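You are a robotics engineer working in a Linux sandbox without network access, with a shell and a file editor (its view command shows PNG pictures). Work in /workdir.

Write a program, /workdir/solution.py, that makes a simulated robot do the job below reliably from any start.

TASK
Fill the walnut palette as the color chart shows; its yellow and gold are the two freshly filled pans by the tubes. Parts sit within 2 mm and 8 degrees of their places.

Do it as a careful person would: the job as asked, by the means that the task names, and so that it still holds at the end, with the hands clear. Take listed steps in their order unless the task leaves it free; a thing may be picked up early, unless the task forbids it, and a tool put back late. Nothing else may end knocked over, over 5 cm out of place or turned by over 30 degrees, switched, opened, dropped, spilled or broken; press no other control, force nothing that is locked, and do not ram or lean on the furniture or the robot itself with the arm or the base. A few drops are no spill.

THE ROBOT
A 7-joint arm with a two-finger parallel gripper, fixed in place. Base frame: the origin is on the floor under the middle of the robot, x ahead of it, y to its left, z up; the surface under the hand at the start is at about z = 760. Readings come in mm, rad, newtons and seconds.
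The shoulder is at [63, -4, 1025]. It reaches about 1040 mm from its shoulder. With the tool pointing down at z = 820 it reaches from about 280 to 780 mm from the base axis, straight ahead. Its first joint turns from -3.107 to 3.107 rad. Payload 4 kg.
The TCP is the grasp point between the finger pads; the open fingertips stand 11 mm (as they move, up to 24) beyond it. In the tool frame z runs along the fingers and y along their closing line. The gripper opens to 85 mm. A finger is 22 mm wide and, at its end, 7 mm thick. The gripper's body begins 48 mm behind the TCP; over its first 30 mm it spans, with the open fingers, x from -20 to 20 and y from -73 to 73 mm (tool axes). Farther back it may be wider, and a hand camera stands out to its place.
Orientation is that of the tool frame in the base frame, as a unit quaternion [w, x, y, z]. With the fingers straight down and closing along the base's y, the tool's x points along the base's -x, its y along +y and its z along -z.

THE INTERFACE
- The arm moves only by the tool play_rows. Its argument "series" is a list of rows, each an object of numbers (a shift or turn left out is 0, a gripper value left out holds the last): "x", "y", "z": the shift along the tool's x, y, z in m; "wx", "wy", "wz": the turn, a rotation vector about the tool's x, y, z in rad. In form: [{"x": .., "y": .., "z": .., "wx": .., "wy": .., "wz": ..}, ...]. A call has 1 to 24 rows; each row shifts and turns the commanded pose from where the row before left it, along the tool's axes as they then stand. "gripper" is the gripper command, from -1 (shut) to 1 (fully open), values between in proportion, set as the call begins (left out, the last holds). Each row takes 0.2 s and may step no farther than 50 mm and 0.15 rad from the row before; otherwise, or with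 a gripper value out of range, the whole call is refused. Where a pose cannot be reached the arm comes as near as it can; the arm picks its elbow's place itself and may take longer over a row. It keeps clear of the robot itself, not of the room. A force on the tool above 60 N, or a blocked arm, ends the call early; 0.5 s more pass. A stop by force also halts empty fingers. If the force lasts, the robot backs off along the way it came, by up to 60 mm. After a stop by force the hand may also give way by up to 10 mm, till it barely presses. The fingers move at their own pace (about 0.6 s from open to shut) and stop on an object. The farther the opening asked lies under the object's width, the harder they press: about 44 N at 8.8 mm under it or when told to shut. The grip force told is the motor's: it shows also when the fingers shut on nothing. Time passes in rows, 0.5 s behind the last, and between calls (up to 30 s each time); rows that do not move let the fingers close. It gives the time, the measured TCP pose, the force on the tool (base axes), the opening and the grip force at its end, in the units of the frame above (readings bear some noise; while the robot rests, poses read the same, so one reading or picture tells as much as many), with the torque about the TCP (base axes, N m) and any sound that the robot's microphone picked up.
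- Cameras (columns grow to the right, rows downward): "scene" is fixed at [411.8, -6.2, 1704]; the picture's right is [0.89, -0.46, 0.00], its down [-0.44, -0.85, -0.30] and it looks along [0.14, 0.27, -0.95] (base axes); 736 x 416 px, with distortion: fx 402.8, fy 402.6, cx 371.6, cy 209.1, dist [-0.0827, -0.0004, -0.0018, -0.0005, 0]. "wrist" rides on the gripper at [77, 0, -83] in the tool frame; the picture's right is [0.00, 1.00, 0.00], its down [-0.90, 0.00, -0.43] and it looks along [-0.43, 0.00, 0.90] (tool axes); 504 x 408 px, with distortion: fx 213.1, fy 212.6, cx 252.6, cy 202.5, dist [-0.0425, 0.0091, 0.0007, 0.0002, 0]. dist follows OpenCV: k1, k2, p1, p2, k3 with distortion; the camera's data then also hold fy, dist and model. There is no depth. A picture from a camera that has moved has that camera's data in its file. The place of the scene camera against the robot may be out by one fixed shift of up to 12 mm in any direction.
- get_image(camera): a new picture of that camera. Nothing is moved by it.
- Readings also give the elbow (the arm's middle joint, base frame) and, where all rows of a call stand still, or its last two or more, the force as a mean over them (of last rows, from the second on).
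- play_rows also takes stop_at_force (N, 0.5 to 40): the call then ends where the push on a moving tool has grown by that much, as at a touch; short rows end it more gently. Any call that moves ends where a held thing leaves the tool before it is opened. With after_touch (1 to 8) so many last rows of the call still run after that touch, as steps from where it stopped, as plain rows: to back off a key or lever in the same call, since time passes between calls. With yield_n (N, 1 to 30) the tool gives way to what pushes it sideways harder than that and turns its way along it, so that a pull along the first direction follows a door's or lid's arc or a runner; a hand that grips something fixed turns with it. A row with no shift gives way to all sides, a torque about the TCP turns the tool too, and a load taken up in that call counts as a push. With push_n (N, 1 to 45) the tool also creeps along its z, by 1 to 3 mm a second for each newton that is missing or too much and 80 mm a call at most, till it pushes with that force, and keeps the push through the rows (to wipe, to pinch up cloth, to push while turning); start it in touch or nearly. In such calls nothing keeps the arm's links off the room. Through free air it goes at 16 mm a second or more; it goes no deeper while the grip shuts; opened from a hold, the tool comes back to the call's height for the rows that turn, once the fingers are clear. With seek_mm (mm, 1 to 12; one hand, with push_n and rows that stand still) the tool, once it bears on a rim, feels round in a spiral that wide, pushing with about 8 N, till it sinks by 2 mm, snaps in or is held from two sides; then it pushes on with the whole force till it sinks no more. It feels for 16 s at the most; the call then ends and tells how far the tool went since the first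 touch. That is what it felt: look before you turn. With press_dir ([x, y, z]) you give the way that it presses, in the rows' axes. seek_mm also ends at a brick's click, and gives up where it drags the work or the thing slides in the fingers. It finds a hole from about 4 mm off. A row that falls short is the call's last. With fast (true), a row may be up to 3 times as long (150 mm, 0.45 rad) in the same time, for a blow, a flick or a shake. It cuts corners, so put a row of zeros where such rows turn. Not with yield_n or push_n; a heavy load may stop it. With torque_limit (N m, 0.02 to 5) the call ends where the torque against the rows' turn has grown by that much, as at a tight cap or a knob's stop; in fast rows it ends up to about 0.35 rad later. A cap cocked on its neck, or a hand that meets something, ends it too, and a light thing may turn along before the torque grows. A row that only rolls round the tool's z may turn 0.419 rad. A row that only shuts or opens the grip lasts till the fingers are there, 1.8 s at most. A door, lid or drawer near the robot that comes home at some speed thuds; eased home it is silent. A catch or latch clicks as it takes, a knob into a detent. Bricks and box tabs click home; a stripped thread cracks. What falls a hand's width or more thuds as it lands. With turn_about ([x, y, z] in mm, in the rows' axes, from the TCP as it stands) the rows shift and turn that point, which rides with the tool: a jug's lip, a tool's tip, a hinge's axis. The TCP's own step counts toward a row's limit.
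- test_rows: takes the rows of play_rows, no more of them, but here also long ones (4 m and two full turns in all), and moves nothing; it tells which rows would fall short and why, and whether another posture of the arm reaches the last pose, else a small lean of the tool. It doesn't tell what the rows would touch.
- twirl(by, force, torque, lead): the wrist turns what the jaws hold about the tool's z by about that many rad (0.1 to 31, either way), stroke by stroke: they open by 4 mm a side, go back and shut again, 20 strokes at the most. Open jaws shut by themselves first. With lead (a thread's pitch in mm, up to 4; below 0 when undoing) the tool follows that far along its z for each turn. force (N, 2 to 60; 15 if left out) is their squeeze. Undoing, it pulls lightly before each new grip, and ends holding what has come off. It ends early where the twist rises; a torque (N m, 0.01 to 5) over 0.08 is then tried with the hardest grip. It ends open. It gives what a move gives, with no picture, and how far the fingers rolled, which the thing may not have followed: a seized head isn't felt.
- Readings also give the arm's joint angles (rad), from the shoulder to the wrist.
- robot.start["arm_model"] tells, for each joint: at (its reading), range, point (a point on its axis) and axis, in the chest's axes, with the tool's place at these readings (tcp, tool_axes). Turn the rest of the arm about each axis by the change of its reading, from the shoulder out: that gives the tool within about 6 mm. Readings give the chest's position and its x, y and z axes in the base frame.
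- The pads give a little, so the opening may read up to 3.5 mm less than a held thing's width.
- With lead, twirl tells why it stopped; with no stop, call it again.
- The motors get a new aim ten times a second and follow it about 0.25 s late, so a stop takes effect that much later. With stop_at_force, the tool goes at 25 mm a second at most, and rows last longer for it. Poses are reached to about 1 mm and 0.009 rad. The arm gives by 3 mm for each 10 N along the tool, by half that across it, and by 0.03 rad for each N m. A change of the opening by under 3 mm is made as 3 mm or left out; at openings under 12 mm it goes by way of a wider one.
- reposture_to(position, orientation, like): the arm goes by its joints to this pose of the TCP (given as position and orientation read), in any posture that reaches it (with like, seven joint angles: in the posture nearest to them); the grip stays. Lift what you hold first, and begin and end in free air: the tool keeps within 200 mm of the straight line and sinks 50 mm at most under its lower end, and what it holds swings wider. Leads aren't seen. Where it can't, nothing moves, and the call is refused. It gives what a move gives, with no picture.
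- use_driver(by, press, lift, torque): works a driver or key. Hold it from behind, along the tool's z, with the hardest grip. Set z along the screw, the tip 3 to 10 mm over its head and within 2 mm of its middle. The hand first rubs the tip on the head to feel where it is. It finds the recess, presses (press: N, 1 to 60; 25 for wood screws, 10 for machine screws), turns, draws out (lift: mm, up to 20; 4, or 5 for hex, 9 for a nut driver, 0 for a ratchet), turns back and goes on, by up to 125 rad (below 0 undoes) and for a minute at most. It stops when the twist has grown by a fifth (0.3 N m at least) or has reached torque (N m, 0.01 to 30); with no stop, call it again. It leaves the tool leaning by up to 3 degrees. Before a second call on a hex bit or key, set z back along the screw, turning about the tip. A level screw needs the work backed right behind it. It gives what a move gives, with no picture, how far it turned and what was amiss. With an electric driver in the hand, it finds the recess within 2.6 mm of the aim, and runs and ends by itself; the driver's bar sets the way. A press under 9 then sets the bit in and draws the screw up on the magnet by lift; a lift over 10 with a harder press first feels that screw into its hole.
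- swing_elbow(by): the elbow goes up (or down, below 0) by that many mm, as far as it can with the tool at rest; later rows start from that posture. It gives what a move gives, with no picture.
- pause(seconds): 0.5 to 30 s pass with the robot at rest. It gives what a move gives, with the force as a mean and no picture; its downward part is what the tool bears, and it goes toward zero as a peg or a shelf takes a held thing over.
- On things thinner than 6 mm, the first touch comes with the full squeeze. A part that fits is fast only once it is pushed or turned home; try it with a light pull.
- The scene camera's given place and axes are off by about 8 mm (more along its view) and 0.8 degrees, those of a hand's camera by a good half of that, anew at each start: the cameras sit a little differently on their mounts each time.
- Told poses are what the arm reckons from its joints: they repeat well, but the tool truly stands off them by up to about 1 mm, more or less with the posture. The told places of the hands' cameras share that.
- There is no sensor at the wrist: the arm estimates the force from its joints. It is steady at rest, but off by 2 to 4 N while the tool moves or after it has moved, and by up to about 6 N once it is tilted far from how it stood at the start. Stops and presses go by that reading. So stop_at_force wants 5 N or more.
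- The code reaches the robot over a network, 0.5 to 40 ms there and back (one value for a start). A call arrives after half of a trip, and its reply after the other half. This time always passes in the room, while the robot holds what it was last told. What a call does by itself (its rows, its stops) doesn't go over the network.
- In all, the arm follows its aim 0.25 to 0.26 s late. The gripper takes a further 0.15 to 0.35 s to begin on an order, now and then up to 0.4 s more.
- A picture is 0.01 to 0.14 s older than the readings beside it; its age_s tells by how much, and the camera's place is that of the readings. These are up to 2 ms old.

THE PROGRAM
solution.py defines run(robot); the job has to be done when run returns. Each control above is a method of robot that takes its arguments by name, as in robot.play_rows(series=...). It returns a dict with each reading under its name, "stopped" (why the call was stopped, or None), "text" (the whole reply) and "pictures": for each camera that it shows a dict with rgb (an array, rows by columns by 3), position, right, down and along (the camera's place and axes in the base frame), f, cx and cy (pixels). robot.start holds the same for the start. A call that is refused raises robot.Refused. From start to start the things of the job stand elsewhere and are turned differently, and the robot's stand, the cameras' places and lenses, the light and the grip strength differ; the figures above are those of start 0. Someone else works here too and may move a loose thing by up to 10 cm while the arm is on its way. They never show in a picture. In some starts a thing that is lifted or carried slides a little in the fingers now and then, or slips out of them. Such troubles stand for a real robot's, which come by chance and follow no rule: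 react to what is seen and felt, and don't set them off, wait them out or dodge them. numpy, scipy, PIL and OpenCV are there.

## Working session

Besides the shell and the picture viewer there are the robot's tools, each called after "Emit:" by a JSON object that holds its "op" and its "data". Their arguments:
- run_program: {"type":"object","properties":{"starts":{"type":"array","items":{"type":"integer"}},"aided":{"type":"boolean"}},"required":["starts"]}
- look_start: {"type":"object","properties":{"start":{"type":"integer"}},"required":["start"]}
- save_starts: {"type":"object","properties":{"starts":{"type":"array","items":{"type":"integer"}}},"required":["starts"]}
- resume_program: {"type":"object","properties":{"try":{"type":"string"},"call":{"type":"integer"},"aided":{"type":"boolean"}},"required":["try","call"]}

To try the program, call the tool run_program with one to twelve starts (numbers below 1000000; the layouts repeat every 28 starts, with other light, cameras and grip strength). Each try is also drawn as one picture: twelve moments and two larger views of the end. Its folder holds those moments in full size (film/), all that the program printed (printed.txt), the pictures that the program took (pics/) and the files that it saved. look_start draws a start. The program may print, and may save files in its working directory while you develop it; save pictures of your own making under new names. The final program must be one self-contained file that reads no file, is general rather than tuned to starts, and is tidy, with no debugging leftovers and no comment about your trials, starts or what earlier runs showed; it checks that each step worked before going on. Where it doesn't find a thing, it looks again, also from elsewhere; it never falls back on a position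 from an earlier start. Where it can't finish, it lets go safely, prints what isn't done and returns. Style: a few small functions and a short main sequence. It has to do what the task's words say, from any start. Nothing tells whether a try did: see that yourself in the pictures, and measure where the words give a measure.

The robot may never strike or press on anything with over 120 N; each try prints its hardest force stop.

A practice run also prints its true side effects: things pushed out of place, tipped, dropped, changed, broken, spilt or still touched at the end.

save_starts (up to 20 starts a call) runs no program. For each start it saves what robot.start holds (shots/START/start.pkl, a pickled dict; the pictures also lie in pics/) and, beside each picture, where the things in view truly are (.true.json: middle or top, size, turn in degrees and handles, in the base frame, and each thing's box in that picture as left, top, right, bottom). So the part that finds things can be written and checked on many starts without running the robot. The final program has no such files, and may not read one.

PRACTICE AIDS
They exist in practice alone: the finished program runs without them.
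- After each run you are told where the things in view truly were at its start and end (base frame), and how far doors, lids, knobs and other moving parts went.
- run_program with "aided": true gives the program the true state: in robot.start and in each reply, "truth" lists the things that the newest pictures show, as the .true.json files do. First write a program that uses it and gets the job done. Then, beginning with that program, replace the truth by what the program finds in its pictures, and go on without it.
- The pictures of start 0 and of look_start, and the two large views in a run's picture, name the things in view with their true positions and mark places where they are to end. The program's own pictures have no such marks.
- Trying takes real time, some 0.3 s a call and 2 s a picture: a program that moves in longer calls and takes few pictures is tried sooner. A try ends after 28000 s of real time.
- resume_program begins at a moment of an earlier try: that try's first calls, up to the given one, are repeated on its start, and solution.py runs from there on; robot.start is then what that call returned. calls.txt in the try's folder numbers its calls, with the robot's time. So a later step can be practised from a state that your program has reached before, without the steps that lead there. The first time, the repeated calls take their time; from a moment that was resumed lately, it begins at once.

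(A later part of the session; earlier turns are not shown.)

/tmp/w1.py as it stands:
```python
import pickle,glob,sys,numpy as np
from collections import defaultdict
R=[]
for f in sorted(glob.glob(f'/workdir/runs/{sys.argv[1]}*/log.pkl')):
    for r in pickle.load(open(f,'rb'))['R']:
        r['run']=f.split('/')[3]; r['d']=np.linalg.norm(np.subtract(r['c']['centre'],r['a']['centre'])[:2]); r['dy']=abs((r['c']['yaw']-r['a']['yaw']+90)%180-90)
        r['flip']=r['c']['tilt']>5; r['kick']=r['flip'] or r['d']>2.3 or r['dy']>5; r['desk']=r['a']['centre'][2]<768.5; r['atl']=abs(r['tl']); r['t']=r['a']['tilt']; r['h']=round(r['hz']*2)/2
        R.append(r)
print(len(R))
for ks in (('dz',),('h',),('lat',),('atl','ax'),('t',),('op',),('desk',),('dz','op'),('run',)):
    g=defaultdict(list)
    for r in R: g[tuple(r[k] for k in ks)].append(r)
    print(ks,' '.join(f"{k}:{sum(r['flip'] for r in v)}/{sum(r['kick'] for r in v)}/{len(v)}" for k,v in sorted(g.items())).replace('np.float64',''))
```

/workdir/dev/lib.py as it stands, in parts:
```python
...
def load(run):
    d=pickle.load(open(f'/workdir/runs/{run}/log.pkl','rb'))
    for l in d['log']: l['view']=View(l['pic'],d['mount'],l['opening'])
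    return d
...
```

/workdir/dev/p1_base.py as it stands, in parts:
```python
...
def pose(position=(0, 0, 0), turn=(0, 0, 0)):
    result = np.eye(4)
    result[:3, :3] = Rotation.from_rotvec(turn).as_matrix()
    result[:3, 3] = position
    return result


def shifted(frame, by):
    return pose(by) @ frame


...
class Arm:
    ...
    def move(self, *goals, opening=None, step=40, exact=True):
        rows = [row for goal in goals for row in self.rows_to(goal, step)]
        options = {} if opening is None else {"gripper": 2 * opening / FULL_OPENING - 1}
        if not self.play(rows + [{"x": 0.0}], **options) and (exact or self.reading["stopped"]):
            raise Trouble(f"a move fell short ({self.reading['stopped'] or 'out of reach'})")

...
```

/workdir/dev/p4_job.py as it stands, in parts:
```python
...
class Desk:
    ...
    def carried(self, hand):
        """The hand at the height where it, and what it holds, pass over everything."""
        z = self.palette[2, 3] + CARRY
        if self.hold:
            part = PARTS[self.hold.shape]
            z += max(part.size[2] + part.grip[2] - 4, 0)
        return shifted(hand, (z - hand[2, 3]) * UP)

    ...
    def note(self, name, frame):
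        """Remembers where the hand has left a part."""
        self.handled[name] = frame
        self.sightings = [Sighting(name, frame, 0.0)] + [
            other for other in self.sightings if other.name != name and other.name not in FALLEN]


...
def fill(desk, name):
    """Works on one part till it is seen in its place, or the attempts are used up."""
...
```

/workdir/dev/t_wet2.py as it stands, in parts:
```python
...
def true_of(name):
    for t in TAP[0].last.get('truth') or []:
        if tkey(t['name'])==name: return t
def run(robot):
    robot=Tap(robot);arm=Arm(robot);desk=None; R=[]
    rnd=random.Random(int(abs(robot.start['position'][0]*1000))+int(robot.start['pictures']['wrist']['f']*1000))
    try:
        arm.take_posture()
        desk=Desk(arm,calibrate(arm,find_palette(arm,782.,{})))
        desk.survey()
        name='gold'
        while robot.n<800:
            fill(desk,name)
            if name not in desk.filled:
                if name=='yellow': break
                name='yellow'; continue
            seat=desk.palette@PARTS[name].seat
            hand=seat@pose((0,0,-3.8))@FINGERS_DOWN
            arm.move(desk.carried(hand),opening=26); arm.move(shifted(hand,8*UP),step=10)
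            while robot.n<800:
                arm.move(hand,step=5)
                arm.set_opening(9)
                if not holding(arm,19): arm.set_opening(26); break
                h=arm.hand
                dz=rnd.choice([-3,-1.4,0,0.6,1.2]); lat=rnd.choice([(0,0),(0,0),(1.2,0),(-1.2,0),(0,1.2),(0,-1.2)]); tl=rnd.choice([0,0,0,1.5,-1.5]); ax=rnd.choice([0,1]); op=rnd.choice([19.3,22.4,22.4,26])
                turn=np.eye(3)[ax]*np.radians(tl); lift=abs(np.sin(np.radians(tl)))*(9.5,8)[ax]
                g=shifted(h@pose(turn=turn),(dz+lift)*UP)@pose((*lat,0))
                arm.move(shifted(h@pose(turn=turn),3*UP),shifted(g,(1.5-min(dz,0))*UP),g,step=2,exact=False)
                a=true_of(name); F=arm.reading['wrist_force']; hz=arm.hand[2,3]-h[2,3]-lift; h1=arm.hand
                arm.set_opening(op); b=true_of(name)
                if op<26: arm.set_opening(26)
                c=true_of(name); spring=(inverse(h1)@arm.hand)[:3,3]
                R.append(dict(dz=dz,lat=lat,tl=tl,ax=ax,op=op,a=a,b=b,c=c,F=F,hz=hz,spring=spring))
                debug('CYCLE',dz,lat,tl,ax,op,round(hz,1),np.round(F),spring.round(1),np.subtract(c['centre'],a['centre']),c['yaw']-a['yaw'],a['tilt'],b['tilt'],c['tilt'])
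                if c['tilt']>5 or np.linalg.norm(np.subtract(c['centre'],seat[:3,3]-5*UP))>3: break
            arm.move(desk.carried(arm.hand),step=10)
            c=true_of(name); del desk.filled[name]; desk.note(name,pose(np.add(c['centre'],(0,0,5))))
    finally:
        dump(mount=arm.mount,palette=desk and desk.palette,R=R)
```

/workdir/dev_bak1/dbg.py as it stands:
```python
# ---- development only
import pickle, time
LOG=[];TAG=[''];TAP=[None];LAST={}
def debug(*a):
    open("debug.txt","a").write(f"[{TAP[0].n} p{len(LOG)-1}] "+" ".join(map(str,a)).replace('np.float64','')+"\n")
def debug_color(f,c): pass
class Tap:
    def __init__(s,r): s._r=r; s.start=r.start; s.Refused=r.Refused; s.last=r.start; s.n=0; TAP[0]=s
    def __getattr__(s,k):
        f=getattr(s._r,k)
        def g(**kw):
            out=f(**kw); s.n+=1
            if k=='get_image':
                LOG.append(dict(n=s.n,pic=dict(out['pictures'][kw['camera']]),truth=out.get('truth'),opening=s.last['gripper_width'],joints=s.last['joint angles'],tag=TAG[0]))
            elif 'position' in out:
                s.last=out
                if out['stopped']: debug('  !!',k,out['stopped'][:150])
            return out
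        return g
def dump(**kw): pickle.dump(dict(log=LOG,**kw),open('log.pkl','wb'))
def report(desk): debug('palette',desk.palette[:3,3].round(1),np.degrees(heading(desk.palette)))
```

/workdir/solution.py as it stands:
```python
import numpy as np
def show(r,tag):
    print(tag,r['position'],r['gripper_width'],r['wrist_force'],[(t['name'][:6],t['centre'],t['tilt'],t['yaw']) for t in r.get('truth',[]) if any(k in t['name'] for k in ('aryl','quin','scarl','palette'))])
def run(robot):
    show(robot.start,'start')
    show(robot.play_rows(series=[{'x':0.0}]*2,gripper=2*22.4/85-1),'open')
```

```bash
cd /workdir/dev; python3 - <<'EOF'
s=open('t_wet2.py').read()
s=s.replace("        name='gold'\n        while robot.n<800:\n            fill(desk,name)\n","        name='gold'\n        for n in 'scarlet rose violet cobalt olive slate'.split(): fill(desk,n)\n        while robot.n<900:\n            fill(desk,'yellow') if 'yellow' not in desk.filled else 0\n            fill(desk,name)\n")
s=s.replace("                if name=='yellow': break\n                name='yellow'; continue\n","                break\n")
s=s.replace("robot.n<800","robot.n<900")
s=s.replace("dz=rnd.choice([-3,-1.4,0,0.6,1.2]); lat=rnd.choice([(0,0),(0,0),(1.2,0),(-1.2,0),(0,1.2),(0,-1.2)]); tl=rnd.choice([0,0,0,1.5,-1.5]); ax=rnd.choice([0,1]); op=rnd.choice([19.3,22.4,22.4,26])",
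 "dz=rnd.choice([-1.6,-1.6,0,0.7]); lat=rnd.choice([(0,0),(0,0.8),(0,-0.8)]); tl=rnd.choice([0,0,0.7,-0.7]); ax=rnd.choice([0,1]); op=rnd.choice([19.3,22.4,22.4,26])")
s=s.replace("arm.move(shifted(h@pose(turn=turn),3*UP),shifted(g,(1.5-min(dz,0))*UP),g,step=2,exact=False)","arm.move(shifted(h@pose(turn=turn),2*UP),g,step=2,exact=False)")
s=s.replace("c=true_of(name); spring","y=true_of('yellow'); c=true_of(name); spring").replace("spring=spring))","spring=spring,y=y))").replace("b['tilt'],c['tilt'])","b['tilt'],y['tilt'],c['tilt'])")
s=s.replace("                if c['tilt']>5 or","                if y['tilt']>5: del desk.filled['yellow']; desk.note('yellow',pose(np.add(y['centre'],(0,0,5)))); break\n                if c['tilt']>5 or")
s=s.replace("            arm.move(desk.carried(arm.hand),step=10)\n","            arm.move(desk.carried(arm.hand),step=10,exact=False)\n")
s=s.replace("        while robot.n<900:\n                arm.move(hand,step=5)","        while robot.n<900:\n                arm.move(hand,step=5,exact=False)")
open('t_wet3.py','w').write(s)
EOF
cat t_wet3.py | sed -n 12,48p; cat p[0-4]_*.py dbg.py t_wet3.py > ../solution.py
```

```text
        name='gold'
        for n in 'scarlet rose violet cobalt olive slate'.split(): fill(desk,n)
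        while robot.n<900:
            fill(desk,'yellow') if 'yellow' not in desk.filled else 0
            fill(desk,name)
            if name not in desk.filled:
                break
            seat=desk.palette@PARTS[name].seat
            hand=seat@pose((0,0,-3.8))@FINGERS_DOWN
            arm.move(desk.carried(hand),opening=26); arm.move(shifted(hand,8*UP),step=10)
            while robot.n<900:
                arm.move(hand,step=5,exact=False)
                arm.set_opening(9)
                if not holding(arm,19): arm.set_opening(26); break
                h=arm.hand
                dz=rnd.choice([-1.6,-1.6,0,0.7]); lat=rnd.choice([(0,0),(0,0.8),(0,-0.8)]); tl=rnd.choice([0,0,0.7,-0.7]); ax=rnd.choice([0,1]); op=rnd.choice([19.3,22.4,22.4,26])
                turn=np.eye(3)[ax]*np.radians(tl); lift=abs(np.sin(np.radians(tl)))*(9.5,8)[ax]
                g=shifted(h@pose(turn=turn),(dz+lift)*UP)@pose((*lat,0))
                arm.move(shifted(h@pose(turn=turn),2*UP),g,step=2,exact=False)
                a=true_of(name); F=arm.reading['wrist_force']; hz=arm.hand[2,3]-h[2,3]-lift; h1=arm.hand
                arm.set_opening(op); b=true_of(name)
                if op<26: arm.set_opening(26)
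                y=true_of('yellow'); c=true_of(name); spring=(inverse(h1)@arm.hand)[:3,3]
                R.append(dict(dz=dz,lat=lat,tl=tl,ax=ax,op=op,a=a,b=b,c=c,F=F,hz=hz,spring=spring,y=y))
                debug('CYCLE',dz,lat,tl,ax,op,round(hz,1),np.round(F),spring.round(1),np.subtract(c['centre'],a['centre']),c['yaw']-a['yaw'],a['tilt'],b['tilt'],y['tilt'],c['tilt'])
                if y['tilt']>5: del desk.filled['yellow']; desk.note('yellow',pose(np.add(y['centre'],(0,0,5)))); break
                if c['tilt']>5 or np.linalg.norm(np.subtract(c['centre'],seat[:3,3]-5*UP))>3: break
            arm.move(desk.carried(arm.hand),step=10,exact=False)
            c=true_of(name); del desk.filled[name]; desk.note(name,pose(np.add(c['centre'],(0,0,5))))
    finally:
        dump(mount=arm.mount,palette=desk and desk.palette,R=R)
```

Emit:
{"op": "run_program", "data": {"starts": [35,34,38,0,30,36,63,91], "aided": true}}

```text
start 35: the program ran to its end; ended at 1232 s after 904 calls; force stops 0; side effects: none; picture: runs/022_start35/film.png
truly, at the start (base frame, mm): arylide yellow deep half pan middle [576.0, -66.0, 765.0], turned -100.0 degrees; quinacridone gold half pan middle [533.0, -145.0, 765.0], turned 89.0 degrees; scarlet half pan middle [506.0, -360.0, 769.0], turned -66.0 degrees; rose half pan middle [403.0, 44.0, 771.0], turned 67.0 degrees; violet half pan middle [503.0, -487.0, 770.0], turned 142.0 degrees; cobalt half pan middle [301.0, -335.0, 771.0], turned 37.0 degrees; olive half pan middle [499.0, 88.0, 768.0], turned -178.0 degrees; slate half pan middle [359.0, -53.0, 771.0], turned 59.0 degrees; lemon whole pan middle [404.0, -450.0, 771.0], turned 3.0 degrees; orange whole pan middle [468.0, 5.0, 771.0], turned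 -3.0 degrees; crimson whole pan middle [404.0, -360.0, 771.0], turned 3.0 degrees; prussian whole pan middle [376.0, 89.0, 769.0], turned 59.0 degrees; turquoise whole pan middle [307.0, -424.0, 771.0], turned -13.0 degrees; emerald whole pan middle [338.0, 5.0, 771.0], turned 6.0 degrees; chestnut whole pan middle [468.0, -40.0, 771.0], turned -9.0 degrees; black whole pan middle [404.0, -405.0, 771.0], turned 9.0 degrees
truly, at the end (base frame, mm): arylide yellow deep half pan middle [473.0, -99.0, 782.0], turned 179.0 degrees; quinacridone gold half pan middle [473.0, -121.0, 782.0], turned -1.0 degrees; scarlet half pan middle [473.0, -144.0, 782.0], turned -180.0 degrees; rose half pan middle [474.0, -166.0, 782.0], turned 0.0 degrees; violet half pan middle [474.0, -188.0, 782.0], turned -180.0 degrees; cobalt half pan middle [473.0, -210.0, 782.0], turned 180.0 degrees; olive half pan middle [473.0, -231.0, 782.0], turned 179.0 degrees; slate half pan middle [473.0, -253.0, 782.0], turned -180.0 degrees; lemon whole pan middle [404.0, -450.0, 771.0], turned 3.0 degrees; orange whole pan middle [468.0, 5.0, 771.0], turned -3.0 degrees; crimson whole pan middle [404.0, -360.0, 771.0], turned 3.0 degrees; prussian whole pan middle [376.0, 92.0, 768.0], turned 61.0 degrees; turquoise whole pan middle [307.0, -424.0, 771.0], turned -13.0 degrees; emerald whole pan middle [338.0, 5.0, 771.0], turned 6.0 degrees; chestnut whole pan middle [468.0, -40.0, 771.0], turned -9.0 degrees; black whole pan middle [404.0, -405.0, 771.0], turned 9.0 degrees
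gold: its outline is not clear

start 34: the program ran to its end; ended at 1189 s after 901 calls; force stops 0; side effects: none; picture: runs/022_start34/film.png
truly, at the start (base frame, mm): arylide yellow deep half pan middle [596.0, 66.0, 765.0], turned -36.0 degrees; quinacridone gold half pan middle [598.0, 10.0, 765.0], turned 12.0 degrees; scarlet half pan middle [462.0, -222.0, 771.0], turned -170.0 degrees; rose half pan middle [429.0, 164.0, 771.0], turned 80.0 degrees; violet half pan middle [468.0, -300.0, 771.0], turned -2.0 degrees; cobalt half pan middle [338.0, -210.0, 771.0], turned -2.0 degrees; olive half pan middle [483.0, 236.0, 769.0], turned 143.0 degrees; slate half pan middle [338.0, 110.0, 771.0], turned 2.0 degrees; lemon whole pan middle [379.0, -307.0, 771.0], turned -138.0 degrees; orange whole pan middle [511.0, 174.0, 769.0], turned 24.0 degrees; crimson whole pan middle [404.0, -210.0, 771.0], turned 3.0 degrees; prussian whole pan middle [436.0, 239.0, 769.0], turned 38.0 degrees; turquoise whole pan middle [345.0, -244.0, 771.0], turned 18.0 degrees; emerald whole pan middle [300.0, 159.0, 771.0], turned 96.0 degrees; chestnut whole pan middle [468.0, 110.0, 771.0], turned -9.0 degrees; black whole pan middle [404.0, -255.0, 771.0], turned 9.0 degrees
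truly, at the end (base frame, mm): arylide yellow deep half pan middle [474.0, 54.0, 782.0], turned 1.0 degrees; quinacridone gold half pan middle [475.0, 31.0, 782.0], turned 0.0 degrees; scarlet half pan middle [475.0, 9.0, 782.0], turned -180.0 degrees; rose half pan middle [474.0, -13.0, 782.0], turned 0.0 degrees; violet half pan middle [474.0, -34.0, 782.0], turned 0.0 degrees; cobalt half pan middle [474.0, -57.0, 782.0], turned 180.0 degrees; olive half pan middle [474.0, -79.0, 782.0], turned -180.0 degrees; orange whole pan middle [515.0, 174.0, 768.0], turned 20.0 degrees; crimson whole pan middle [405.0, -210.0, 771.0], turned 3.0 degrees; prussian whole pan middle [437.0, 242.0, 768.0], turned 36.0 degrees; emerald whole pan middle [301.0, 159.0, 771.0], turned 96.0 degrees; chestnut whole pan middle [469.0, 110.0, 771.0], turned -9.0 degrees; black whole pan middle [405.0, -255.0, 771.0], turned 9.0 degrees; buff half pan middle [420.0, 127.0, 771.0], turned 97.0 degrees; mint half pan middle [469.0, -255.0, 771.0], turned 5.0 degrees; pocket brush middle [324.0, -25.0, 777.0], turned 0.0 degrees
gold: its outline is not clear
gold: the fingers did not close on it

start 38: the program crashed; ended at 690 s after 517 calls; force stops 0; side effects: none; picture: runs/022_start38/film.png
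truly, at the start (base frame, mm): arylide yellow deep half pan middle [586.0, 24.0, 765.0], turned 148.0 degrees; quinacridone gold half pan middle [570.0, -17.0, 765.0], turned 5.0 degrees; scarlet half pan middle [504.0, -278.0, 770.0], turned -113.0 degrees; rose half pan middle [404.0, 105.0, 771.0], turned -3.0 degrees; violet half pan middle [484.0, -375.0, 771.0], turned 117.0 degrees; cobalt half pan middle [339.0, -242.0, 771.0], turned -17.0 degrees; olive half pan middle [468.0, 150.0, 771.0], turned 9.0 degrees; slate half pan middle [338.0, 60.0, 771.0], turned 2.0 degrees; lemon whole pan middle [359.0, -370.0, 771.0], turned 69.0 degrees; orange whole pan middle [485.0, 115.0, 771.0], turned -1.0 degrees; crimson whole pan middle [404.0, -260.0, 771.0], turned 3.0 degrees; prussian whole pan middle [420.0, 151.0, 771.0], turned 41.0 degrees; turquoise whole pan middle [308.0, -347.0, 771.0], turned 22.0 degrees; emerald whole pan middle [287.0, 82.0, 770.0], turned 82.0 degrees; chestnut whole pan middle [468.0, 60.0, 771.0], turned -9.0 degrees; black whole pan middle [404.0, -305.0, 771.0], turned 9.0 degrees
truly, at the end (base frame, mm): arylide yellow deep half pan middle [451.0, 63.0, 778.0], turned 51.0 degrees; quinacridone gold half pan middle [475.0, -22.0, 782.0], turned 0.0 degrees; scarlet half pan middle [474.0, -44.0, 782.0], turned 180.0 degrees; rose half pan middle [474.0, -66.0, 782.0], turned -180.0 degrees; violet half pan middle [475.0, -87.0, 782.0], turned 0.0 degrees; cobalt half pan middle [474.0, -110.0, 782.0], turned -180.0 degrees; olive half pan middle [474.0, -132.0, 782.0], turned 0.0 degrees; lemon whole pan middle [359.0, -370.0, 771.0], turned 69.0 degrees; orange whole pan middle [485.0, 115.0, 771.0], turned -1.0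 degrees; prussian whole pan middle [420.0, 151.0, 771.0], turned 41.0 degrees; turquoise whole pan middle [308.0, -347.0, 771.0], turned 22.0 degrees; emerald whole pan middle [286.0, 83.0, 769.0], turned 86.0 degrees; chestnut whole pan middle [468.0, 60.0, 771.0], turned -8.0 degrees; buff half pan middle [404.0, 60.0, 771.0], turned 6.0 degrees; mint half pan middle [468.0, -305.0, 771.0], turned 5.0 degrees; pocket brush middle [324.0, -75.0, 777.0], turned 0.0 degrees
yellow: it is not to be seen
Traceback (most recent call last):
  File "solution.py", line 1348, in run
    if y['tilt']>5: del desk.filled['yellow']; desk.note('yellow',pose(np.add(y['centre'],(0,0,5)))); break
                        ~~~~~~~~~~~^^^^^^^^^^
KeyError: 'yellow'

start 0: the program ran to its end; ended at 1190 s after 903 calls; force stops 0; side effects: none; picture: runs/022_start0/film.png
truly, at the start (base frame, mm): arylide yellow deep half pan middle [545.0, 505.0, 765.0], turned 105.0 degrees; quinacridone gold half pan middle [515.0, 466.0, 765.0], turned 61.0 degrees; scarlet half pan middle [700.0, 229.0, 769.0], turned -119.0 degrees; rose half pan middle [335.0, 410.0, 771.0], turned 125.0 degrees; violet half pan middle [742.0, 139.0, 771.0], turned 20.0 degrees; cobalt half pan middle [583.0, 141.0, 771.0], turned 5.0 degrees; olive half pan middle [360.0, 530.0, 771.0], turned 64.0 degrees; slate half pan middle [348.0, 323.0, 771.0], turned 146.0 degrees; lemon whole pan middle [689.0, 84.0, 771.0], turned -77.0 degrees; orange whole pan middle [398.0, 476.0, 771.0], turned 42.0 degrees; crimson whole pan middle [611.0, 173.0, 771.0], turned 48.0 degrees; prussian whole pan middle [307.0, 474.0, 771.0], turned 38.0 degrees; turquoise whole pan middle [596.0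, 94.0, 771.0], turned 37.0 degrees; emerald whole pan middle [303.0, 352.0, 771.0], turned -37.0 degrees; chestnut whole pan middle [430.0, 444.0, 771.0], turned 36.0 degrees; black whole pan middle [643.0, 141.0, 771.0], turned 54.0 degrees
truly, at the end (base frame, mm): arylide yellow deep half pan middle [474.0, 406.0, 782.0], turned 46.0 degrees; quinacridone gold half pan middle [490.0, 390.0, 782.0], turned 46.0 degrees; scarlet half pan middle [506.0, 375.0, 782.0], turned -136.0 degrees; rose half pan middle [522.0, 360.0, 782.0], turned 45.0 degrees; violet half pan middle [538.0, 345.0, 782.0], turned -134.0 degrees; cobalt half pan middle [554.0, 329.0, 782.0], turned 45.0 degrees; olive half pan middle [569.0, 313.0, 782.0], turned -134.0 degrees; slate half pan middle [585.0, 298.0, 782.0], turned -134.0 degrees; lemon whole pan middle [689.0, 84.0, 771.0], turned -77.0 degrees; orange whole pan middle [398.0, 476.0, 771.0], turned 42.0 degrees; crimson whole pan middle [611.0, 173.0, 771.0], turned 48.0 degrees; prussian whole pan middle [307.0, 474.0, 771.0], turned 38.0 degrees; turquoise whole pan middle [596.0, 94.0, 771.0], turned 37.0 degrees; emerald whole pan middle [303.0, 352.0, 771.0], turned -37.0 degrees; chestnut whole pan middle [430.0, 444.0, 771.0], turned 36.0 degrees; black whole pan middle [643.0, 141.0, 771.0], turned 54.0 degrees

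start 30: the program ran to its end; ended at 1198 s after 904 calls; force stops 0; side effects: none; picture: runs/022_start30/film.png
truly, at the start (base frame, mm): arylide yellow deep half pan middle [486.0, 370.0, 765.0], turned 159.0 degrees; quinacridone gold half pan middle [592.0, 324.0, 765.0], turned 57.0 degrees; scarlet half pan middle [686.0, 107.0, 768.0], turned -58.0 degrees; rose half pan middle [364.0, 284.0, 771.0], turned 145.0 degrees; violet half pan middle [733.0, 6.0, 771.0], turned 170.0 degrees; cobalt half pan middle [528.0, -42.0, 771.0], turned 145.0 degrees; olive half pan middle [366.0, 366.0, 771.0], turned 54.0 degrees; slate half pan middle [306.0, 182.0, 771.0], turned -172.0 degrees; lemon whole pan middle [692.0, -50.0, 771.0], turned 90.0 degrees; orange whole pan middle [398.0, 335.0, 771.0], turned 42.0 degrees; crimson whole pan middle [611.0, 31.0, 771.0], turned 48.0 degrees; prussian whole pan middle [310.0, 357.0, 770.0], turned 32.0 degrees; turquoise whole pan middle [564.0, -71.0, 771.0], turned 107.0 degrees; emerald whole pan middle [306.0, 243.0, 771.0], turned 51.0 degrees; chestnut whole pan middle [430.0, 303.0, 771.0], turned 36.0 degrees; black whole pan middle [643.0, 0.0, 771.0], turned 54.0 degrees
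truly, at the end (base frame, mm): arylide yellow deep half pan middle [474.0, 265.0, 782.0], turned -131.0 degrees; quinacridone gold half pan middle [490.0, 250.0, 782.0], turned -134.0 degrees; scarlet half pan middle [505.0, 235.0, 782.0], turned -134.0 degrees; rose half pan middle [522.0, 219.0, 782.0], turned 45.0 degrees; violet half pan middle [537.0, 204.0, 782.0], turned 46.0 degrees; cobalt half pan middle [553.0, 188.0, 782.0], turned -135.0 degrees; olive half pan middle [568.0, 173.0, 782.0], turned -134.0 degrees; slate half pan middle [583.0, 157.0, 782.0], turned -135.0 degrees; lemon whole pan middle [692.0, -49.0, 771.0], turned 90.0 degrees; orange whole pan middle [398.0, 335.0, 771.0], turned 42.0 degrees; crimson whole pan middle [611.0, 32.0, 771.0], turned 48.0 degrees; prussian whole pan middle [307.0, 361.0, 768.0], turned 44.0 degrees; turquoise whole pan middle [564.0, -71.0, 771.0], turned 107.0 degrees; emerald whole pan middle [306.0, 243.0, 771.0], turned 51.0 degrees; chestnut whole pan middle [430.0, 303.0, 771.0], turned 36.0 degrees; black whole pan middle [643.0, 0.0, 771.0], turned 54.0 degrees

start 36: the program ran to its end; ended at 1177 s after 903 calls; force stops 0; side effects: none; picture: runs/022_start36/film.png
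truly, at the start (base frame, mm): arylide yellow deep half pan middle [583.0, 405.0, 765.0], turned 45.0 degrees; quinacridone gold half pan middle [548.0, 476.0, 765.0], turned -15.0 degrees; scarlet half pan middle [656.0, 218.0, 771.0], turned 46.0 degrees; rose half pan middle [353.0, 431.0, 771.0], turned 42.0 degrees; violet half pan middle [696.0, 150.0, 771.0], turned -46.0 degrees; cobalt half pan middle [502.0, 108.0, 768.0], turned 157.0 degrees; olive half pan middle [366.0, 508.0, 771.0], turned 54.0 degrees; slate half pan middle [305.0, 320.0, 771.0], turned 68.0 degrees; lemon whole pan middle [684.0, 66.0, 769.0], turned -121.0 degrees; orange whole pan middle [398.0, 476.0, 771.0], turned 42.0 degrees; crimson whole pan middle [607.0, 188.0, 771.0], turned -132.0 degrees; prussian whole pan middle [315.0, 492.0, 771.0], turned -14.0 degrees; turquoise whole pan middle [596.0, 94.0, 771.0], turned 37.0 degrees; emerald whole pan middle [255.0, 370.0, 771.0], turned -64.0 degrees; chestnut whole pan middle [430.0, 444.0, 771.0], turned 36.0 degrees; black whole pan middle [643.0, 141.0, 771.0], turned 54.0 degrees
truly, at the end (base frame, mm): arylide yellow deep half pan middle [475.0, 407.0, 782.0], turned 48.0 degrees; quinacridone gold half pan middle [491.0, 392.0, 782.0], turned -135.0 degrees; scarlet half pan middle [506.0, 376.0, 782.0], turned 45.0 degrees; rose half pan middle [521.0, 361.0, 782.0], turned -135.0 degrees; violet half pan middle [537.0, 345.0, 782.0], turned -135.0 degrees; cobalt half pan middle [553.0, 330.0, 782.0], turned -134.0 degrees; olive half pan middle [568.0, 314.0, 782.0], turned 45.0 degrees; slate half pan middle [583.0, 299.0, 782.0], turned 45.0 degrees; lemon whole pan middle [687.0, 64.0, 768.0], turned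 -128.0 degrees; orange whole pan middle [398.0, 476.0, 771.0], turned 42.0 degrees; crimson whole pan middle [607.0, 188.0, 771.0], turned -132.0 degrees; prussian whole pan middle [315.0, 492.0, 771.0], turned -14.0 degrees; turquoise whole pan middle [596.0, 94.0, 771.0], turned 37.0 degrees; emerald whole pan middle [255.0, 370.0, 771.0], turned -64.0 degrees; chestnut whole pan middle [430.0, 444.0, 771.0], turned 36.0 degrees; black whole pan middle [643.0, 141.0, 771.0], turned 54.0 degrees
violet: a move fell short (stopped in row 11: the held thing left the tool; the commanded pose is now the measured one)

start 63: the program ran to its end; ended at 1214 s after 926 calls; force stops 0; side effects: none; picture: runs/022_start63/film.png
truly, at the start (base frame, mm): arylide yellow deep half pan middle [576.0, -67.0, 765.0], turned -100.0 degrees; quinacridone gold half pan middle [533.0, -145.0, 765.0], turned 89.0 degrees; scarlet half pan middle [506.0, -360.0, 769.0], turned -66.0 degrees; rose half pan middle [403.0, 44.0, 771.0], turned 67.0 degrees; violet half pan middle [503.0, -488.0, 770.0], turned 142.0 degrees; cobalt half pan middle [301.0, -335.0, 771.0], turned 37.0 degrees; olive half pan middle [499.0, 88.0, 768.0], turned -178.0 degrees; slate half pan middle [359.0, -53.0, 771.0], turned 59.0 degrees; lemon whole pan middle [404.0, -450.0, 771.0], turned 3.0 degrees; orange whole pan middle [468.0, 5.0, 771.0], turned -3.0 degrees; crimson whole pan middle [404.0, -360.0, 771.0], turned 3.0 degrees; prussian whole pan middle [376.0, 89.0, 769.0], turned 59.0 degrees; turquoise whole pan middle [307.0, -424.0, 771.0], turned -13.0 degrees; emerald whole pan middle [338.0, 5.0, 771.0], turned 6.0 degrees; chestnut whole pan middle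 [468.0, -40.0, 771.0], turned -9.0 degrees; black whole pan middle [404.0, -405.0, 771.0], turned 9.0 degrees
truly, at the end (base frame, mm): arylide yellow deep half pan middle [528.0, -266.0, 765.0], turned -134.0 degrees; quinacridone gold half pan middle [476.0, -119.0, 782.0], turned 0.0 degrees; scarlet half pan middle [476.0, -142.0, 782.0], turned 180.0 degrees; rose half pan middle [476.0, -164.0, 782.0], turned 0.0 degrees; violet half pan middle [476.0, -186.0, 782.0], turned 180.0 degrees; cobalt half pan middle [476.0, -207.0, 782.0], turned 180.0 degrees; olive half pan middle [476.0, -230.0, 782.0], turned 180.0 degrees; slate half pan middle [476.0, -252.0, 782.0], turned 179.0 degrees; lemon whole pan middle [404.0, -450.0, 771.0], turned 3.0 degrees; orange whole pan middle [468.0, 5.0, 771.0], turned -3.0 degrees; crimson whole pan middle [404.0, -360.0, 771.0], turned 3.0 degrees; prussian whole pan middle [376.0, 92.0, 768.0], turned 62.0 degrees; turquoise whole pan middle [307.0, -424.0, 771.0], turned -13.0 degrees; emerald whole pan middle [338.0, 5.0, 771.0], turned 6.0 degrees; chestnut whole pan middle [468.0, -40.0, 771.0], turned -9.0 degrees; black whole pan middle [404.0, -405.0, 771.0], turned 9.0 degrees

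start 91: the program ran to its end; ended at 1174 s after 902 calls; force stops 0; side effects: none; picture: runs/022_start91/film.png
truly, at the start (base frame, mm): arylide yellow deep half pan middle [576.0, -67.0, 765.0], turned -100.0 degrees; quinacridone gold half pan middle [533.0, -145.0, 765.0], turned 89.0 degrees; scarlet half pan middle [506.0, -360.0, 769.0], turned -66.0 degrees; rose half pan middle [403.0, 44.0, 771.0], turned 67.0 degrees; violet half pan middle [503.0, -488.0, 770.0], turned 142.0 degrees; cobalt half pan middle [301.0, -335.0, 771.0], turned 37.0 degrees; olive half pan middle [499.0, 88.0, 768.0], turned -178.0 degrees; slate half pan middle [359.0, -53.0, 771.0], turned 59.0 degrees; lemon whole pan middle [404.0, -450.0, 771.0], turned 3.0 degrees; orange whole pan middle [468.0, 5.0, 771.0], turned -3.0 degrees; crimson whole pan middle [404.0, -360.0, 771.0], turned 3.0 degrees; prussian whole pan middle [376.0, 89.0, 769.0], turned 59.0 degrees; turquoise whole pan middle [307.0, -424.0, 771.0], turned -13.0 degrees; emerald whole pan middle [338.0, 5.0, 771.0], turned 6.0 degrees; chestnut whole pan middle [468.0, -40.0, 771.0], turned -9.0 degrees; black whole pan middle [404.0, -405.0, 771.0], turned 9.0 degrees
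truly, at the end (base frame, mm): arylide yellow deep half pan middle [528.0, -137.0, 765.0], turned -85.0 degrees; quinacridone gold half pan middle [474.0, -122.0, 782.0], turned 0.0 degrees; scarlet half pan middle [474.0, -144.0, 782.0], turned -180.0 degrees; rose half pan middle [473.0, -166.0, 782.0], turned 0.0 degrees; violet half pan middle [474.0, -188.0, 782.0], turned 180.0 degrees; cobalt half pan middle [473.0, -210.0, 782.0], turned 180.0 degrees; olive half pan middle [474.0, -232.0, 782.0], turned 180.0 degrees; slate half pan middle [473.0, -254.0, 782.0], turned -180.0 degrees; lemon whole pan middle [404.0, -450.0, 771.0], turned 3.0 degrees; orange whole pan middle [468.0, 5.0, 771.0], turned -3.0 degrees; crimson whole pan middle [404.0, -360.0, 771.0], turned 3.0 degrees; prussian whole pan middle [376.0, 91.0, 769.0], turned 61.0 degrees; turquoise whole pan middle [307.0, -424.0, 771.0], turned -13.0 degrees; emerald whole pan middle [338.0, 5.0, 771.0], turned 6.0 degrees; chestnut whole pan middle [468.0, -40.0, 771.0], turned -9.0 degrees; black whole pan middle [404.0, -405.0, 771.0], turned 9.0 degrees
violet: the fingers did not close on it
```

```bash
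cd /workdir; python3 /tmp/w1.py 022; grep CYCLE runs/022*/debug.txt | awk '$NF>5 || $(NF-1)>5'; grep -E "MOVED (aryl|quin)" runs/022*/debug.txt | head -20 
```

```text
864
('dz',) (-1.6,):2/2/455 (0,):3/3/200 (0.7,):2/2/209
('h',) (-1.5,):0/0/2 (-1.0,):0/0/35 (-0.5,):1/1/263 (0.0,):1/1/345 (0.5,):0/0/103 (1.0,):2/2/83 (1.5,):1/1/29 (2.0,):2/2/4
('lat',) ((0, -0.8),):6/6/294 ((0, 0),):0/0/287 ((0, 0.8),):1/1/283
('atl', 'ax') (0, 0):2/2/214 (0, 1):2/2/215 (0.7, 0):3/3/215 (0.7, 1):0/0/220
('t',) (0,):0/0/276 (1,):0/0/315 (2,):0/0/65 (3,):1/1/39 (4,):2/2/52 (5,):0/0/35 (6,):2/2/32 (7,):2/2/17 (8,):0/0/11 (9,):0/0/7 (10,):0/0/6 (11,):0/0/4 (12,):0/0/3 (13,):0/0/1 (14,):0/0/1
('op',) (19.3,):2/2/219 (22.4,):2/2/423 (26,):3/3/222
('desk',) (False,):7/7/864
('dz', 'op') (-1.6, 19.3):1/1/116 (-1.6, 22.4):1/1/217 (-1.6, 26):0/0/122 (0, 19.3):1/1/53 (0, 22.4):1/1/96 (0, 26):1/1/51 (0.7, 19.3):0/0/50 (0.7, 22.4):0/0/110 (0.7, 26):2/2/49
('run',) ('022_start0',):2/2/118 ('022_start30',):0/0/114 ('022_start34',):3/3/106 ('022_start35',):1/1/94 ('022_start36',):0/0/129 ('022_start38',):0/0/42 ('022_start63',):1/1/126 ('022_start91',):0/0/135
runs/022_start0/debug.txt:[491 p58] CYCLE 0 (0, -0.8) 0 1 26 1.9 [-2.  0.  3.] [-0.2  0.1  2.1] [ 0. -1. -2.] 1.0 7 13 0 13
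runs/022_start0/debug.txt:[587 p65] CYCLE 0.7 (0, 0.8) 0 0 26 1.2 [-0.  1.  1.] [0. 0. 0.] [ 1.  0. -1.] 0.0 7 13 0 13
runs/022_start30/debug.txt:[369 p55] CYCLE -1.6 (0, 0) 0 1 19.3 -0.4 [1. 1. 5.] [0.  0.1 0.2] [-1. -1. -1.] 0.0 4 0 21 0
runs/022_start34/debug.txt:[316 p53] CYCLE -1.6 (0, -0.8) 0.7 0 19.3 -0.6 [0. 2. 2.] [ 0.  -0.2  0.2] [2. 0. 2.] -1.0 6 17 0 15
runs/022_start34/debug.txt:[390 p72] CYCLE 0 (0, -0.8) 0 0 19.3 1.9 [-1.  1.  3.] [-0.5 -0.3 -0.2] [ 0.  0. -2.] -1.0 4 12 0 12
runs/022_start34/debug.txt:[690 p79] CYCLE 0.7 (0, -0.8) 0.7 0 26 1.4 [-3. -1.  2.] [ 0. -1.  1.] [-1.  1. -1.] 4.0 4 13 87 13
runs/022_start35/debug.txt:[642 p56] CYCLE -1.6 (0, -0.8) 0 1 22.4 -0.1 [-2. -0.  4.] [0.  0.2 0. ] [ 0. -1.  2.] 7.0 3 19 87 19
runs/022_start35/debug.txt:[803 p87] CYCLE 0 (0, 0) -0.7 0 19.3 -0.0 [-1.  0.  4.] [ 0.3  0.4 -0.2] [ 0.  1. -3.] 0.0 10 0 19 0
runs/022_start38/debug.txt:[424 p52] CYCLE -1.6 (0, 0) -0.7 1 22.4 -0.7 [-0.  1.  2.] [0.1 0.2 0.4] [ 0.  0. -1.] 1.0 3 0 180 0
runs/022_start38/debug.txt:[517 p83] CYCLE 0.7 (0, -0.8) 0.7 0 22.4 1.1 [-1.  0.  0.] [ 0.   0.1 -0. ] [ 0.  0. -2.] 1.0 2 0 133 0
runs/022_start63/debug.txt:[884 p60] CYCLE 0 (0, -0.8) 0.7 0 22.4 1.1 [-1. -0.  1.] [-0.1 -0.1  0.7] [ 0.  0. -1.] 0.0 6 12 0 12
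runs/022_start30/debug.txt:[369 p55]   MOVED arylide yellow deep half pan [476. 265. 782.] [474. 267. 785.] 21
runs/022_start34/debug.txt:[584 p79]   MOVED arylide yellow deep half pan [475.  53. 782.] [478.  52. 782.] 1
runs/022_start34/debug.txt:[690 p79]   MOVED arylide yellow deep half pan [474.  54. 782.] [470.  87. 774.] 87
runs/022_start35/debug.txt:[641 p56]   MOVED arylide yellow deep half pan [473. -97. 782.] [475. -68. 775.] 87
runs/022_start35/debug.txt:[674 p62]   MOVED arylide yellow deep half pan [406.  14. 786.] [405.  15. 775.] 32
runs/022_start35/debug.txt:[802 p87]   MOVED arylide yellow deep half pan [473. -99. 782.] [ 473. -100.  785.] 19
runs/022_start35/debug.txt:[814 p89]   MOVED quinacridone gold half pan [ 474. -121.  782.] [ 474. -120.  785.] 18
runs/022_start38/debug.txt:[421 p52]   MOVED arylide yellow deep half pan [474.   0. 782.] [520.   0. 766.] 175
runs/022_start38/debug.txt:[439 p55]   MOVED arylide yellow deep half pan [386. 104. 784.] [387. 104. 775.] 101
runs/022_start38/debug.txt:[457 p58]   MOVED arylide yellow deep half pan [435.  98. 785.] [434.  98. 775.] 32
runs/022_start38/debug.txt:[458 p58]   MOVED arylide yellow deep half pan [434.  98. 775.] [451.  63. 778.] 133
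runs/022_start63/debug.txt:[697 p56]   MOVED arylide yellow deep half pan [474. -98. 782.] [ 528. -266.  765.] 0
runs/022_start91/debug.txt:[275 p59]   MOVED arylide yellow deep half pan [474. -99. 782.] [ 528. -122.  771.] 46
runs/022_start91/debug.txt:[276 p59]   MOVED arylide yellow deep half pan [ 528. -122.  771.] [ 528. -137.  765.] 0
```

```bash
cd /workdir; cat > /tmp/w2.py <<'EOF'
import pickle,glob,sys,numpy as np
np.set_printoptions(suppress=True,linewidth=200,precision=1)
for f in sorted(glob.glob(f'/workdir/runs/{sys.argv[1]}*/log.pkl')):
    d=pickle.load(open(f,'rb'))
    if 'calls' not in d: 
        last={}
        for i,l in enumerate(d['log']):
            for t in l['truth'] or []:
                if 'aryl' in t['name'] or 'quin' in t['name']:
                    k=t['name'][:4]
                    if k in last and last[k]['tilt']<5 and t['tilt']>5: print(f.split('/')[3],i,l.get('tag'),k,last[k]['centre'],t['centre'],t['tilt'])
                    last[k]=t
        continue
    last={};prev=None
    C=d['calls']
    for i,(n,p,q,w,g,F,st,tr) in enumerate(C):
        for t in tr or []:
            if 'aryl' in t['name'] or 'quin' in t['name']:
                k=t['name'][:4]
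                if k in last:
                    a=last[k]; far=np.linalg.norm(np.subtract(a['centre'],np.array(C[i-1][1])-[0,0,24]))>12
                    if far and a['centre'][2]==782 and (np.linalg.norm(np.subtract(a['centre'],t['centre']))>2.5 or t['tilt']>5) and a['tilt']<5:
                        print(f.split('/')[3],n,k,a['centre'],t['centre'],t['tilt'])
                        for j in (i-3,i-2,i-1,i): print('     ',C[j][0],np.array(C[j][1])-[0,0,23.7],C[j][3],np.array(C[j][5]),[(u['centre'],u['tilt']) for u in C[j][7] if 'quin' in u['name']])
                last[k]=t
EOF
python3 /tmp/w2.py 022; for r in 009 010 011 012 013; do python3 /tmp/w2.py $r; done
```

```text
022_start30 369 aryl [476.0, 265.0, 782.0] [474.0, 267.0, 785.0] 21
      366 [490.9 251.1 782.7] 19.1 [1.7 1.4 0.9] [([492.0, 250.0, 783.0], 4)]
      367 [491.  251.  782.3] 19.1 [0.9 1.  4.6] [([492.0, 250.0, 783.0], 4)]
      368 [491.1 250.8 782.1] 19.6 [-0.6 -1.1  5.1] [([492.0, 250.0, 782.0], 0)]
      369 [491.  250.9 782.1] 26.5 [ 0.1 -0.2  1.2] [([491.0, 249.0, 782.0], 0)]
022_start34 584 aryl [475.0, 53.0, 782.0] [478.0, 52.0, 782.0] 1
      581 [472.5  30.  782.7] 19.6 [ 0.3  0.3 -0.6] [([473.0, 31.0, 783.0], 4)]
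      582 [472.5  30.  782.7] 26.4 [ 0.1  0.4 -0.8] [([474.0, 31.0, 782.0], 0)]
      583 [473.3  29.9 781.9] 27.2 [-2.2 -0.2  9.9] [([474.0, 31.0, 782.0], 0)]
      584 [474.6  30.  782.4] 19.2 [ 0.3  0.3 11.1] [([475.0, 31.0, 784.0], 0)]
022_start34 690 aryl [474.0, 54.0, 782.0] [470.0, 87.0, 774.0] 87
      687 [475.1  29.8 783. ] 26.4 [-0.3  0.8 -0.5] [([473.0, 32.0, 782.0], 0)]
      688 [474.8  29.8 783.1] 19.2 [-0.3  1.1 -0.6] [([475.0, 31.0, 783.0], 4)]
      689 [475.1  30.  784.6] 19.2 [-3.4 -1.   1.8] [([475.0, 31.0, 785.0], 4)]
      690 [476.   29.9 783.6] 26.4 [ 0.2  0.7 -0.5] [([474.0, 32.0, 784.0], 13)]
022_start35 641 aryl [473.0, -97.0, 782.0] [475.0, -68.0, 775.0] 87
      638 [ 473.3 -119.5  782.1] 26.9 [0.2 1.2 0.5] [([474.0, -119.0, 782.0], 0)]
      639 [ 473.3 -119.6  782.6] 19.2 [-0.9 -0.2  1.2] [([474.0, -119.0, 783.0], 3)]
      640 [ 473.3 -119.7  782.5] 19.2 [-1.6 -0.5  4.2] [([474.0, -119.0, 783.0], 3)]
      641 [ 473.1 -119.7  782.5] 22.4 [ 0.  -0.1 -0.6] [([474.0, -120.0, 785.0], 19)]
022_start35 802 aryl [473.0, -99.0, 782.0] [473.0, -100.0, 785.0] 19
      799 [ 474.2 -120.1  782. ] 26.9 [-0.2  0.1  3.2] [([474.0, -122.0, 782.0], 0)]
      800 [ 474.6 -120.   782.4] 19.5 [ 0.  -0.1  4.9] [([475.0, -121.0, 785.0], 9)]
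      801 [ 474.2 -120.1  782.5] 19.5 [-0.7  0.2  4.1] [([474.0, -122.0, 785.0], 10)]
      802 [ 473.9 -120.4  782.7] 19.2 [ 0.7 -0.1 -0.1] [([474.0, -122.0, 782.0], 0)]
022_start35 814 quin [474.0, -121.0, 782.0] [474.0, -120.0, 785.0] 18
      811 [472.6 -99.1 793.4] 25.9 [0.2 0.3 1.2] [([474.0, -121.0, 782.0], 0)]
      812 [473.3 -99.2 786.3] 25.9 [1.4 0.7 0.7] [([474.0, -121.0, 782.0], 0)]
      813 [473.3 -99.2 786.3] 19.2 [1.5 0.7 0.6] [([474.0, -121.0, 782.0], 0)]
      814 [473.4 -98.9 804. ] 19.2 [0.7 0.5 1.1] [([474.0, -120.0, 785.0], 18)]
022_start38 421 aryl [474.0, 0.0, 782.0] [520.0, 0.0, 766.0] 175
      418 [475.5 -20.9 782.8] 19.2 [-1.3  1.   3. ] [([475.0, -21.0, 783.0], 1)]
      419 [475.8 -20.8 782.2] 26.4 [ 0.9 -0.2  0.9] [([475.0, -21.0, 782.0], 0)]
      420 [474.  -21.2 783.2] 26.4 [-0.6 -0.3  0.8] [([475.0, -21.0, 782.0], 0)]
      421 [474.1 -21.2 783.2] 19.2 [-0.5 -0.2  0.9] [([474.0, -21.0, 784.0], 3)]
022_start63 697 aryl [474.0, -98.0, 782.0] [528.0, -266.0, 765.0] 0
      694 [ 471.9 -121.2  782.1] 26.2 [-0.7 -2.3 -0.8] [([474.0, -120.0, 782.0], 0)]
      695 [ 472.  -121.2  782.1] 19.2 [-0.7 -2.3 -0.8] [([474.0, -120.0, 783.0], 1)]
      696 [ 472.1 -121.2  781.4] 19.2 [-2.3 -0.9 -1. ] [([474.0, -120.0, 783.0], 1)]
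      697 [ 472.6 -121.3  780.9] 22.4 [-3.1  0.3  1.5] [([474.0, -121.0, 782.0], 0)]
022_start91 275 aryl [474.0, -99.0, 782.0] [528.0, -122.0, 771.0] 46
      272 [ 473.3 -120.8  784.1] 26.5 [-2.   0.3  0.1] [([474.0, -120.0, 782.0], 0)]
      273 [ 473.4 -120.8  783.2] 26.5 [-0.9 -0.3  0.5] [([474.0, -120.0, 782.0], 0)]
      274 [ 473.4 -120.8  783.2] 19.2 [-0.8 -0.4  0.6] [([474.0, -120.0, 783.0], 0)]
      275 [ 473.6 -121.1  782.9] 19.2 [-0.5 -0.5  0.4] [([474.0, -120.0, 783.0], 1)]
011_start13 132  aryl [440.0, 300.0, 803.0] [439.0, 301.0, 785.0] 87
011_start13 132  quin [455.0, 285.0, 782.0] [454.0, 288.0, 786.0] 20
```

```bash
cd /workdir/runs; grep -n -E "brush|TROUBLE|MOVED|!!|SOUND|touched|mint|down|spare" 017_start37/debug.txt | cut -c1-160 | head -60; echo; grep -n -E "slate|touched" 017_start31/debug.txt | cut -c1-160 | head -50
```

```text
6:[20 p6] brush 0.75531137 [160. 476. 777.] -44.98566218444249
7:[22 p7] brush 0.9706257 [283. 246. 777.] -44.98566218444249
8:[24 p8] brush 0.8801607 [425.  45. 777.] -53.9856621844425
9:[26 p9] brush 0.8641206 [505.  38. 777.] -134.9856621844425
10:[28 p10] brush 0.69453204 [358. 417. 777.] 153.01433781555752
11:[30 p11] brush 0.7170671 [156. 469. 777.] -32.98566218444248
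12:[38 p15] brush 0.99180645 [428.  46. 777.] -53.9856621844425
33:[87 p26] sight mint ('mint', (2.6), array([ 0., -0.]))
34:[89 p27] measure mint [548.  185.6 776.3] 2.8 1.0 48
35:[89 p27] grip mint 3.1 [ 0.  0. -6.] True 2 0
38:[98 p28] drift mint 0.19 0.6 5 true []
39:[102 p28] insert mint [-0.4 -0.  -3.3] 3.7 [ 0. -2.  6.]
41:[105 p29] drift mint 0.23 0.6 5 true []
42:[109 p29] insert mint [-0.3  0.2 -3.4] 3.8 [-0. -0.  6.]
43:[110 p29] TROUBLE mint it does not go into its place
44:[114 p30] spare 27.762794 228.0 10.0
45:[116 p30] down 1.2 [548.6 155.1 771.2] [ 0.2  0.8 -0.1  1.6  0.1  0.8  0.4]
47:[123 p32] sight mint ('mint', (1.4), array([ 0., -0.]))
48:[125 p33] measure mint [548.9 155.1 776.9] 1.6 1.0 48
49:[125 p33] grip mint 0.0 [ 0.  0. -6.] True 1 0
52:[133 p34] drift mint 0.15 0.0 4 true []
53:[136 p34] insert mint [-0.5 -0.2 -2. ] 3.4 [ 1. -0.  3.]
55:[139 p35] drift mint 0.48 0.75 4 true []
56:[142 p35] insert mint [ 0.5  0.5 -0.1] 1.4 [ 0. -1.  1.]
58:[147 p36] seated mint [-0.6 -0.1  1.4] 1.0 24
99:[241 p55] spare 39.372093 -168.0 -39.0
100:[244 p55] down 2.0 [233.5 400.3 772.5] [ 1.4  0.6  0.2  2.2  0.3  0.1 -0.7]
203:[483 p101] sight brush ('brush', np.float32(1.0), array([0., 0.]))
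204:[485 p102] measure brush [417.4  55.1 773.4] 7.4 0.56 64
205:[485 p102] TROUBLE brush its outline is not clear
207:[493 p104] sight brush ('brush', np.float32(1.0), array([0., 0.]))
208:[495 p105] measure brush [283.2 246.5 777.4] 3.7 1.0 60
209:[495 p105] grip brush 3.1 [12. -0. -7.] False 15 0
211:[503 p106] spare 34.0 -222.0 5.0
212:[505 p106] down 0.4 [226.9 469.4 768.3] [ 1.2  0.7 -0.1  1.7  0.2  0.6 -0.6]
213:[510 p107] sight brush ('brush', 0.0, array([0., 0.]))
214:[512 p108] measure brush [220.2 463.  769. ] 10.0 1.0 64
215:[512 p108] grip brush 3.1 [12.  0. -7.] False 13 0
216:[517 p108] touched 6.323718997488186
217:[517 p108] TROUBLE brush the fingers met something on their way down
219:[525 p110] sight brush ('brush', 0.0, array([0., 0.]))
220:[527 p111] measure brush [217.5 460.  767.3] 3.5 0.94 64
221:[527 p111] grip brush 3.1 [12.  0. -7.] False 13 0
222:[532 p111] touched 6.83665234167222
223:[532 p111] TROUBLE brush the fingers met something on their way down
225:[540 p113] sight brush ('brush', 0.0, array([0., 0.]))
226:[542 p114] measure brush [216.1 458.7 766. ] 1.0 0.94 64
227:[542 p114] grip brush 3.1 [12. -0. -7.] True 1 0
228:[547 p114] touched 7.387270761961645
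229:[547 p114] TROUBLE brush the fingers met something on their way down
231:[555 p116] sight brush ('brush', 0.0, array([0., 0.]))
232:[557 p117] measure brush [220.7 463.2 771.4] 6.1 1.0 60
233:[557 p117] grip brush 3.1 [12.  0. -7.] False 13 0
234:[562 p117] touched 2.9828801947290913
235:[562 p117] TROUBLE brush the fingers met something on their way down
237:[570 p119] sight brush ('brush', 0.0, array([0., 0.]))
238:[572 p120] measure brush [219.3 461.8 766.8] 9.5 1.0 64
239:[572 p120] grip brush 3.1 [12.  0. -7.] False 13 0
240:[577 p120] touched 8.285260633206576
241:[577 p120] TROUBLE brush the fingers met something on their way down

106:[264 p58] sight slate ('slate', (3.2), array([ 18., -16.]))
107:[266 p59] measure slate [594.6 404.4 770.2] 2.7 1.0 48
108:[266 p59] grip slate 0.0 [ 7.  0. -6.] False 88 0
109:[271 p59] touched 5.225158732674572
110:[271 p59] TROUBLE slate the fingers met something on their way down
112:[279 p61] sight slate ('slate', (4.4), array([1., 1.]))
113:[281 p62] measure slate [594.4 404.4 769.8] 3.0 1.0 48
114:[281 p62] grip slate 0.0 [ 4.  0. -6.] False 107 0
115:[286 p62] touched 5.575836832911364
116:[286 p62] TROUBLE slate the fingers met something on their way down
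118:[294 p64] sight slate ('slate', (3.7), array([1., 1.]))
119:[296 p65] measure slate [594.8 404.5 770.4] 1.1 1.0 48
120:[296 p65] grip slate 0.0 [ 4.  0. -6.] False 105 0
121:[301 p65] touched 5.474224537306782
122:[301 p65] TROUBLE slate the fingers met something on their way down
124:[309 p67] sight slate ('slate', (3.4), array([1., 1.]))
125:[311 p68] measure slate [595.  405.  770.9] 1.5 1.0 48
126:[311 p68] grip slate 0.0 [ 4.  0. -6.] False 117 0
127:[316 p68] touched 5.5348402908445
128:[316 p68] TROUBLE slate the fingers met something on their way down
130:[324 p70] sight slate ('slate', (3.5), array([1., 1.]))
131:[326 p71] measure slate [595.2 404.9 771.7] 0.5 1.0 48
132:[326 p71] grip slate 0.0 [ 4. -0. -6.] False 88 0
133:[331 p71] touched 5.563258861995564
134:[331 p71] TROUBLE slate the fingers met something on their way down
136:[339 p73] sight slate ('slate', (4.0), array([0., 1.]))
137:[341 p74] measure slate [595.  404.9 771.5] 0.2 1.0 48
138:[341 p74] grip slate 0.0 [ 4.  0. -6.] False 90 0
139:[346 p74] touched 5.476787671792067
140:[346 p74] TROUBLE slate the fingers met something on their way down
142:[354 p76] sight slate None
151:[378 p88] sight slate ('slate', (2.7), array([ 0., -2.]))
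152:[380 p89] measure slate [213.3 331.5 774.2] 33.4 1.0 48
153:[380 p89] grip slate 4.7 [ 0.  0. -6.] False 13 1
157:[395 p91] sight slate ('slate', (0.9), array([2., 2.]))
158:[397 p92] measure slate [259.6 427.5 776.5] 2.8 1.0 48
159:[397 p92] grip slate 0.0 [ 0.  0. -6.] True 2 0
162:[405 p93] drift slate -0.38 0.6 5 true [[-1.0, 1.1, -0.5, 0]]
163:[409 p93] insert slate [-0.4  0.3 -0.5] 1.3 [-1.  1.  1.]
165:[414 p94] seated slate [-0.   0.3  0.7] 1.0 24
290:[663 p144] seated slate [-0.2  0.6  2.5] 1.0 24
319:[677 p151] seated slate [-0.4  0.8  2.9] 1.0 24
326:[679 p152] seated slate [0.7 1.3 2.9] 1.0 24
334:[695 p159] sight slate ('slate', (1.2), array([1., 0.]))
335:[697 p160] measure slate [479.6 334.5 788. ] 3.5 1.0 48
360:[710 p166] seated slate [-0.5  0.8  3.2] 1.0 24
367:[712 p167] seated slate [0.7 1.1 2.2] 1.0 24
```

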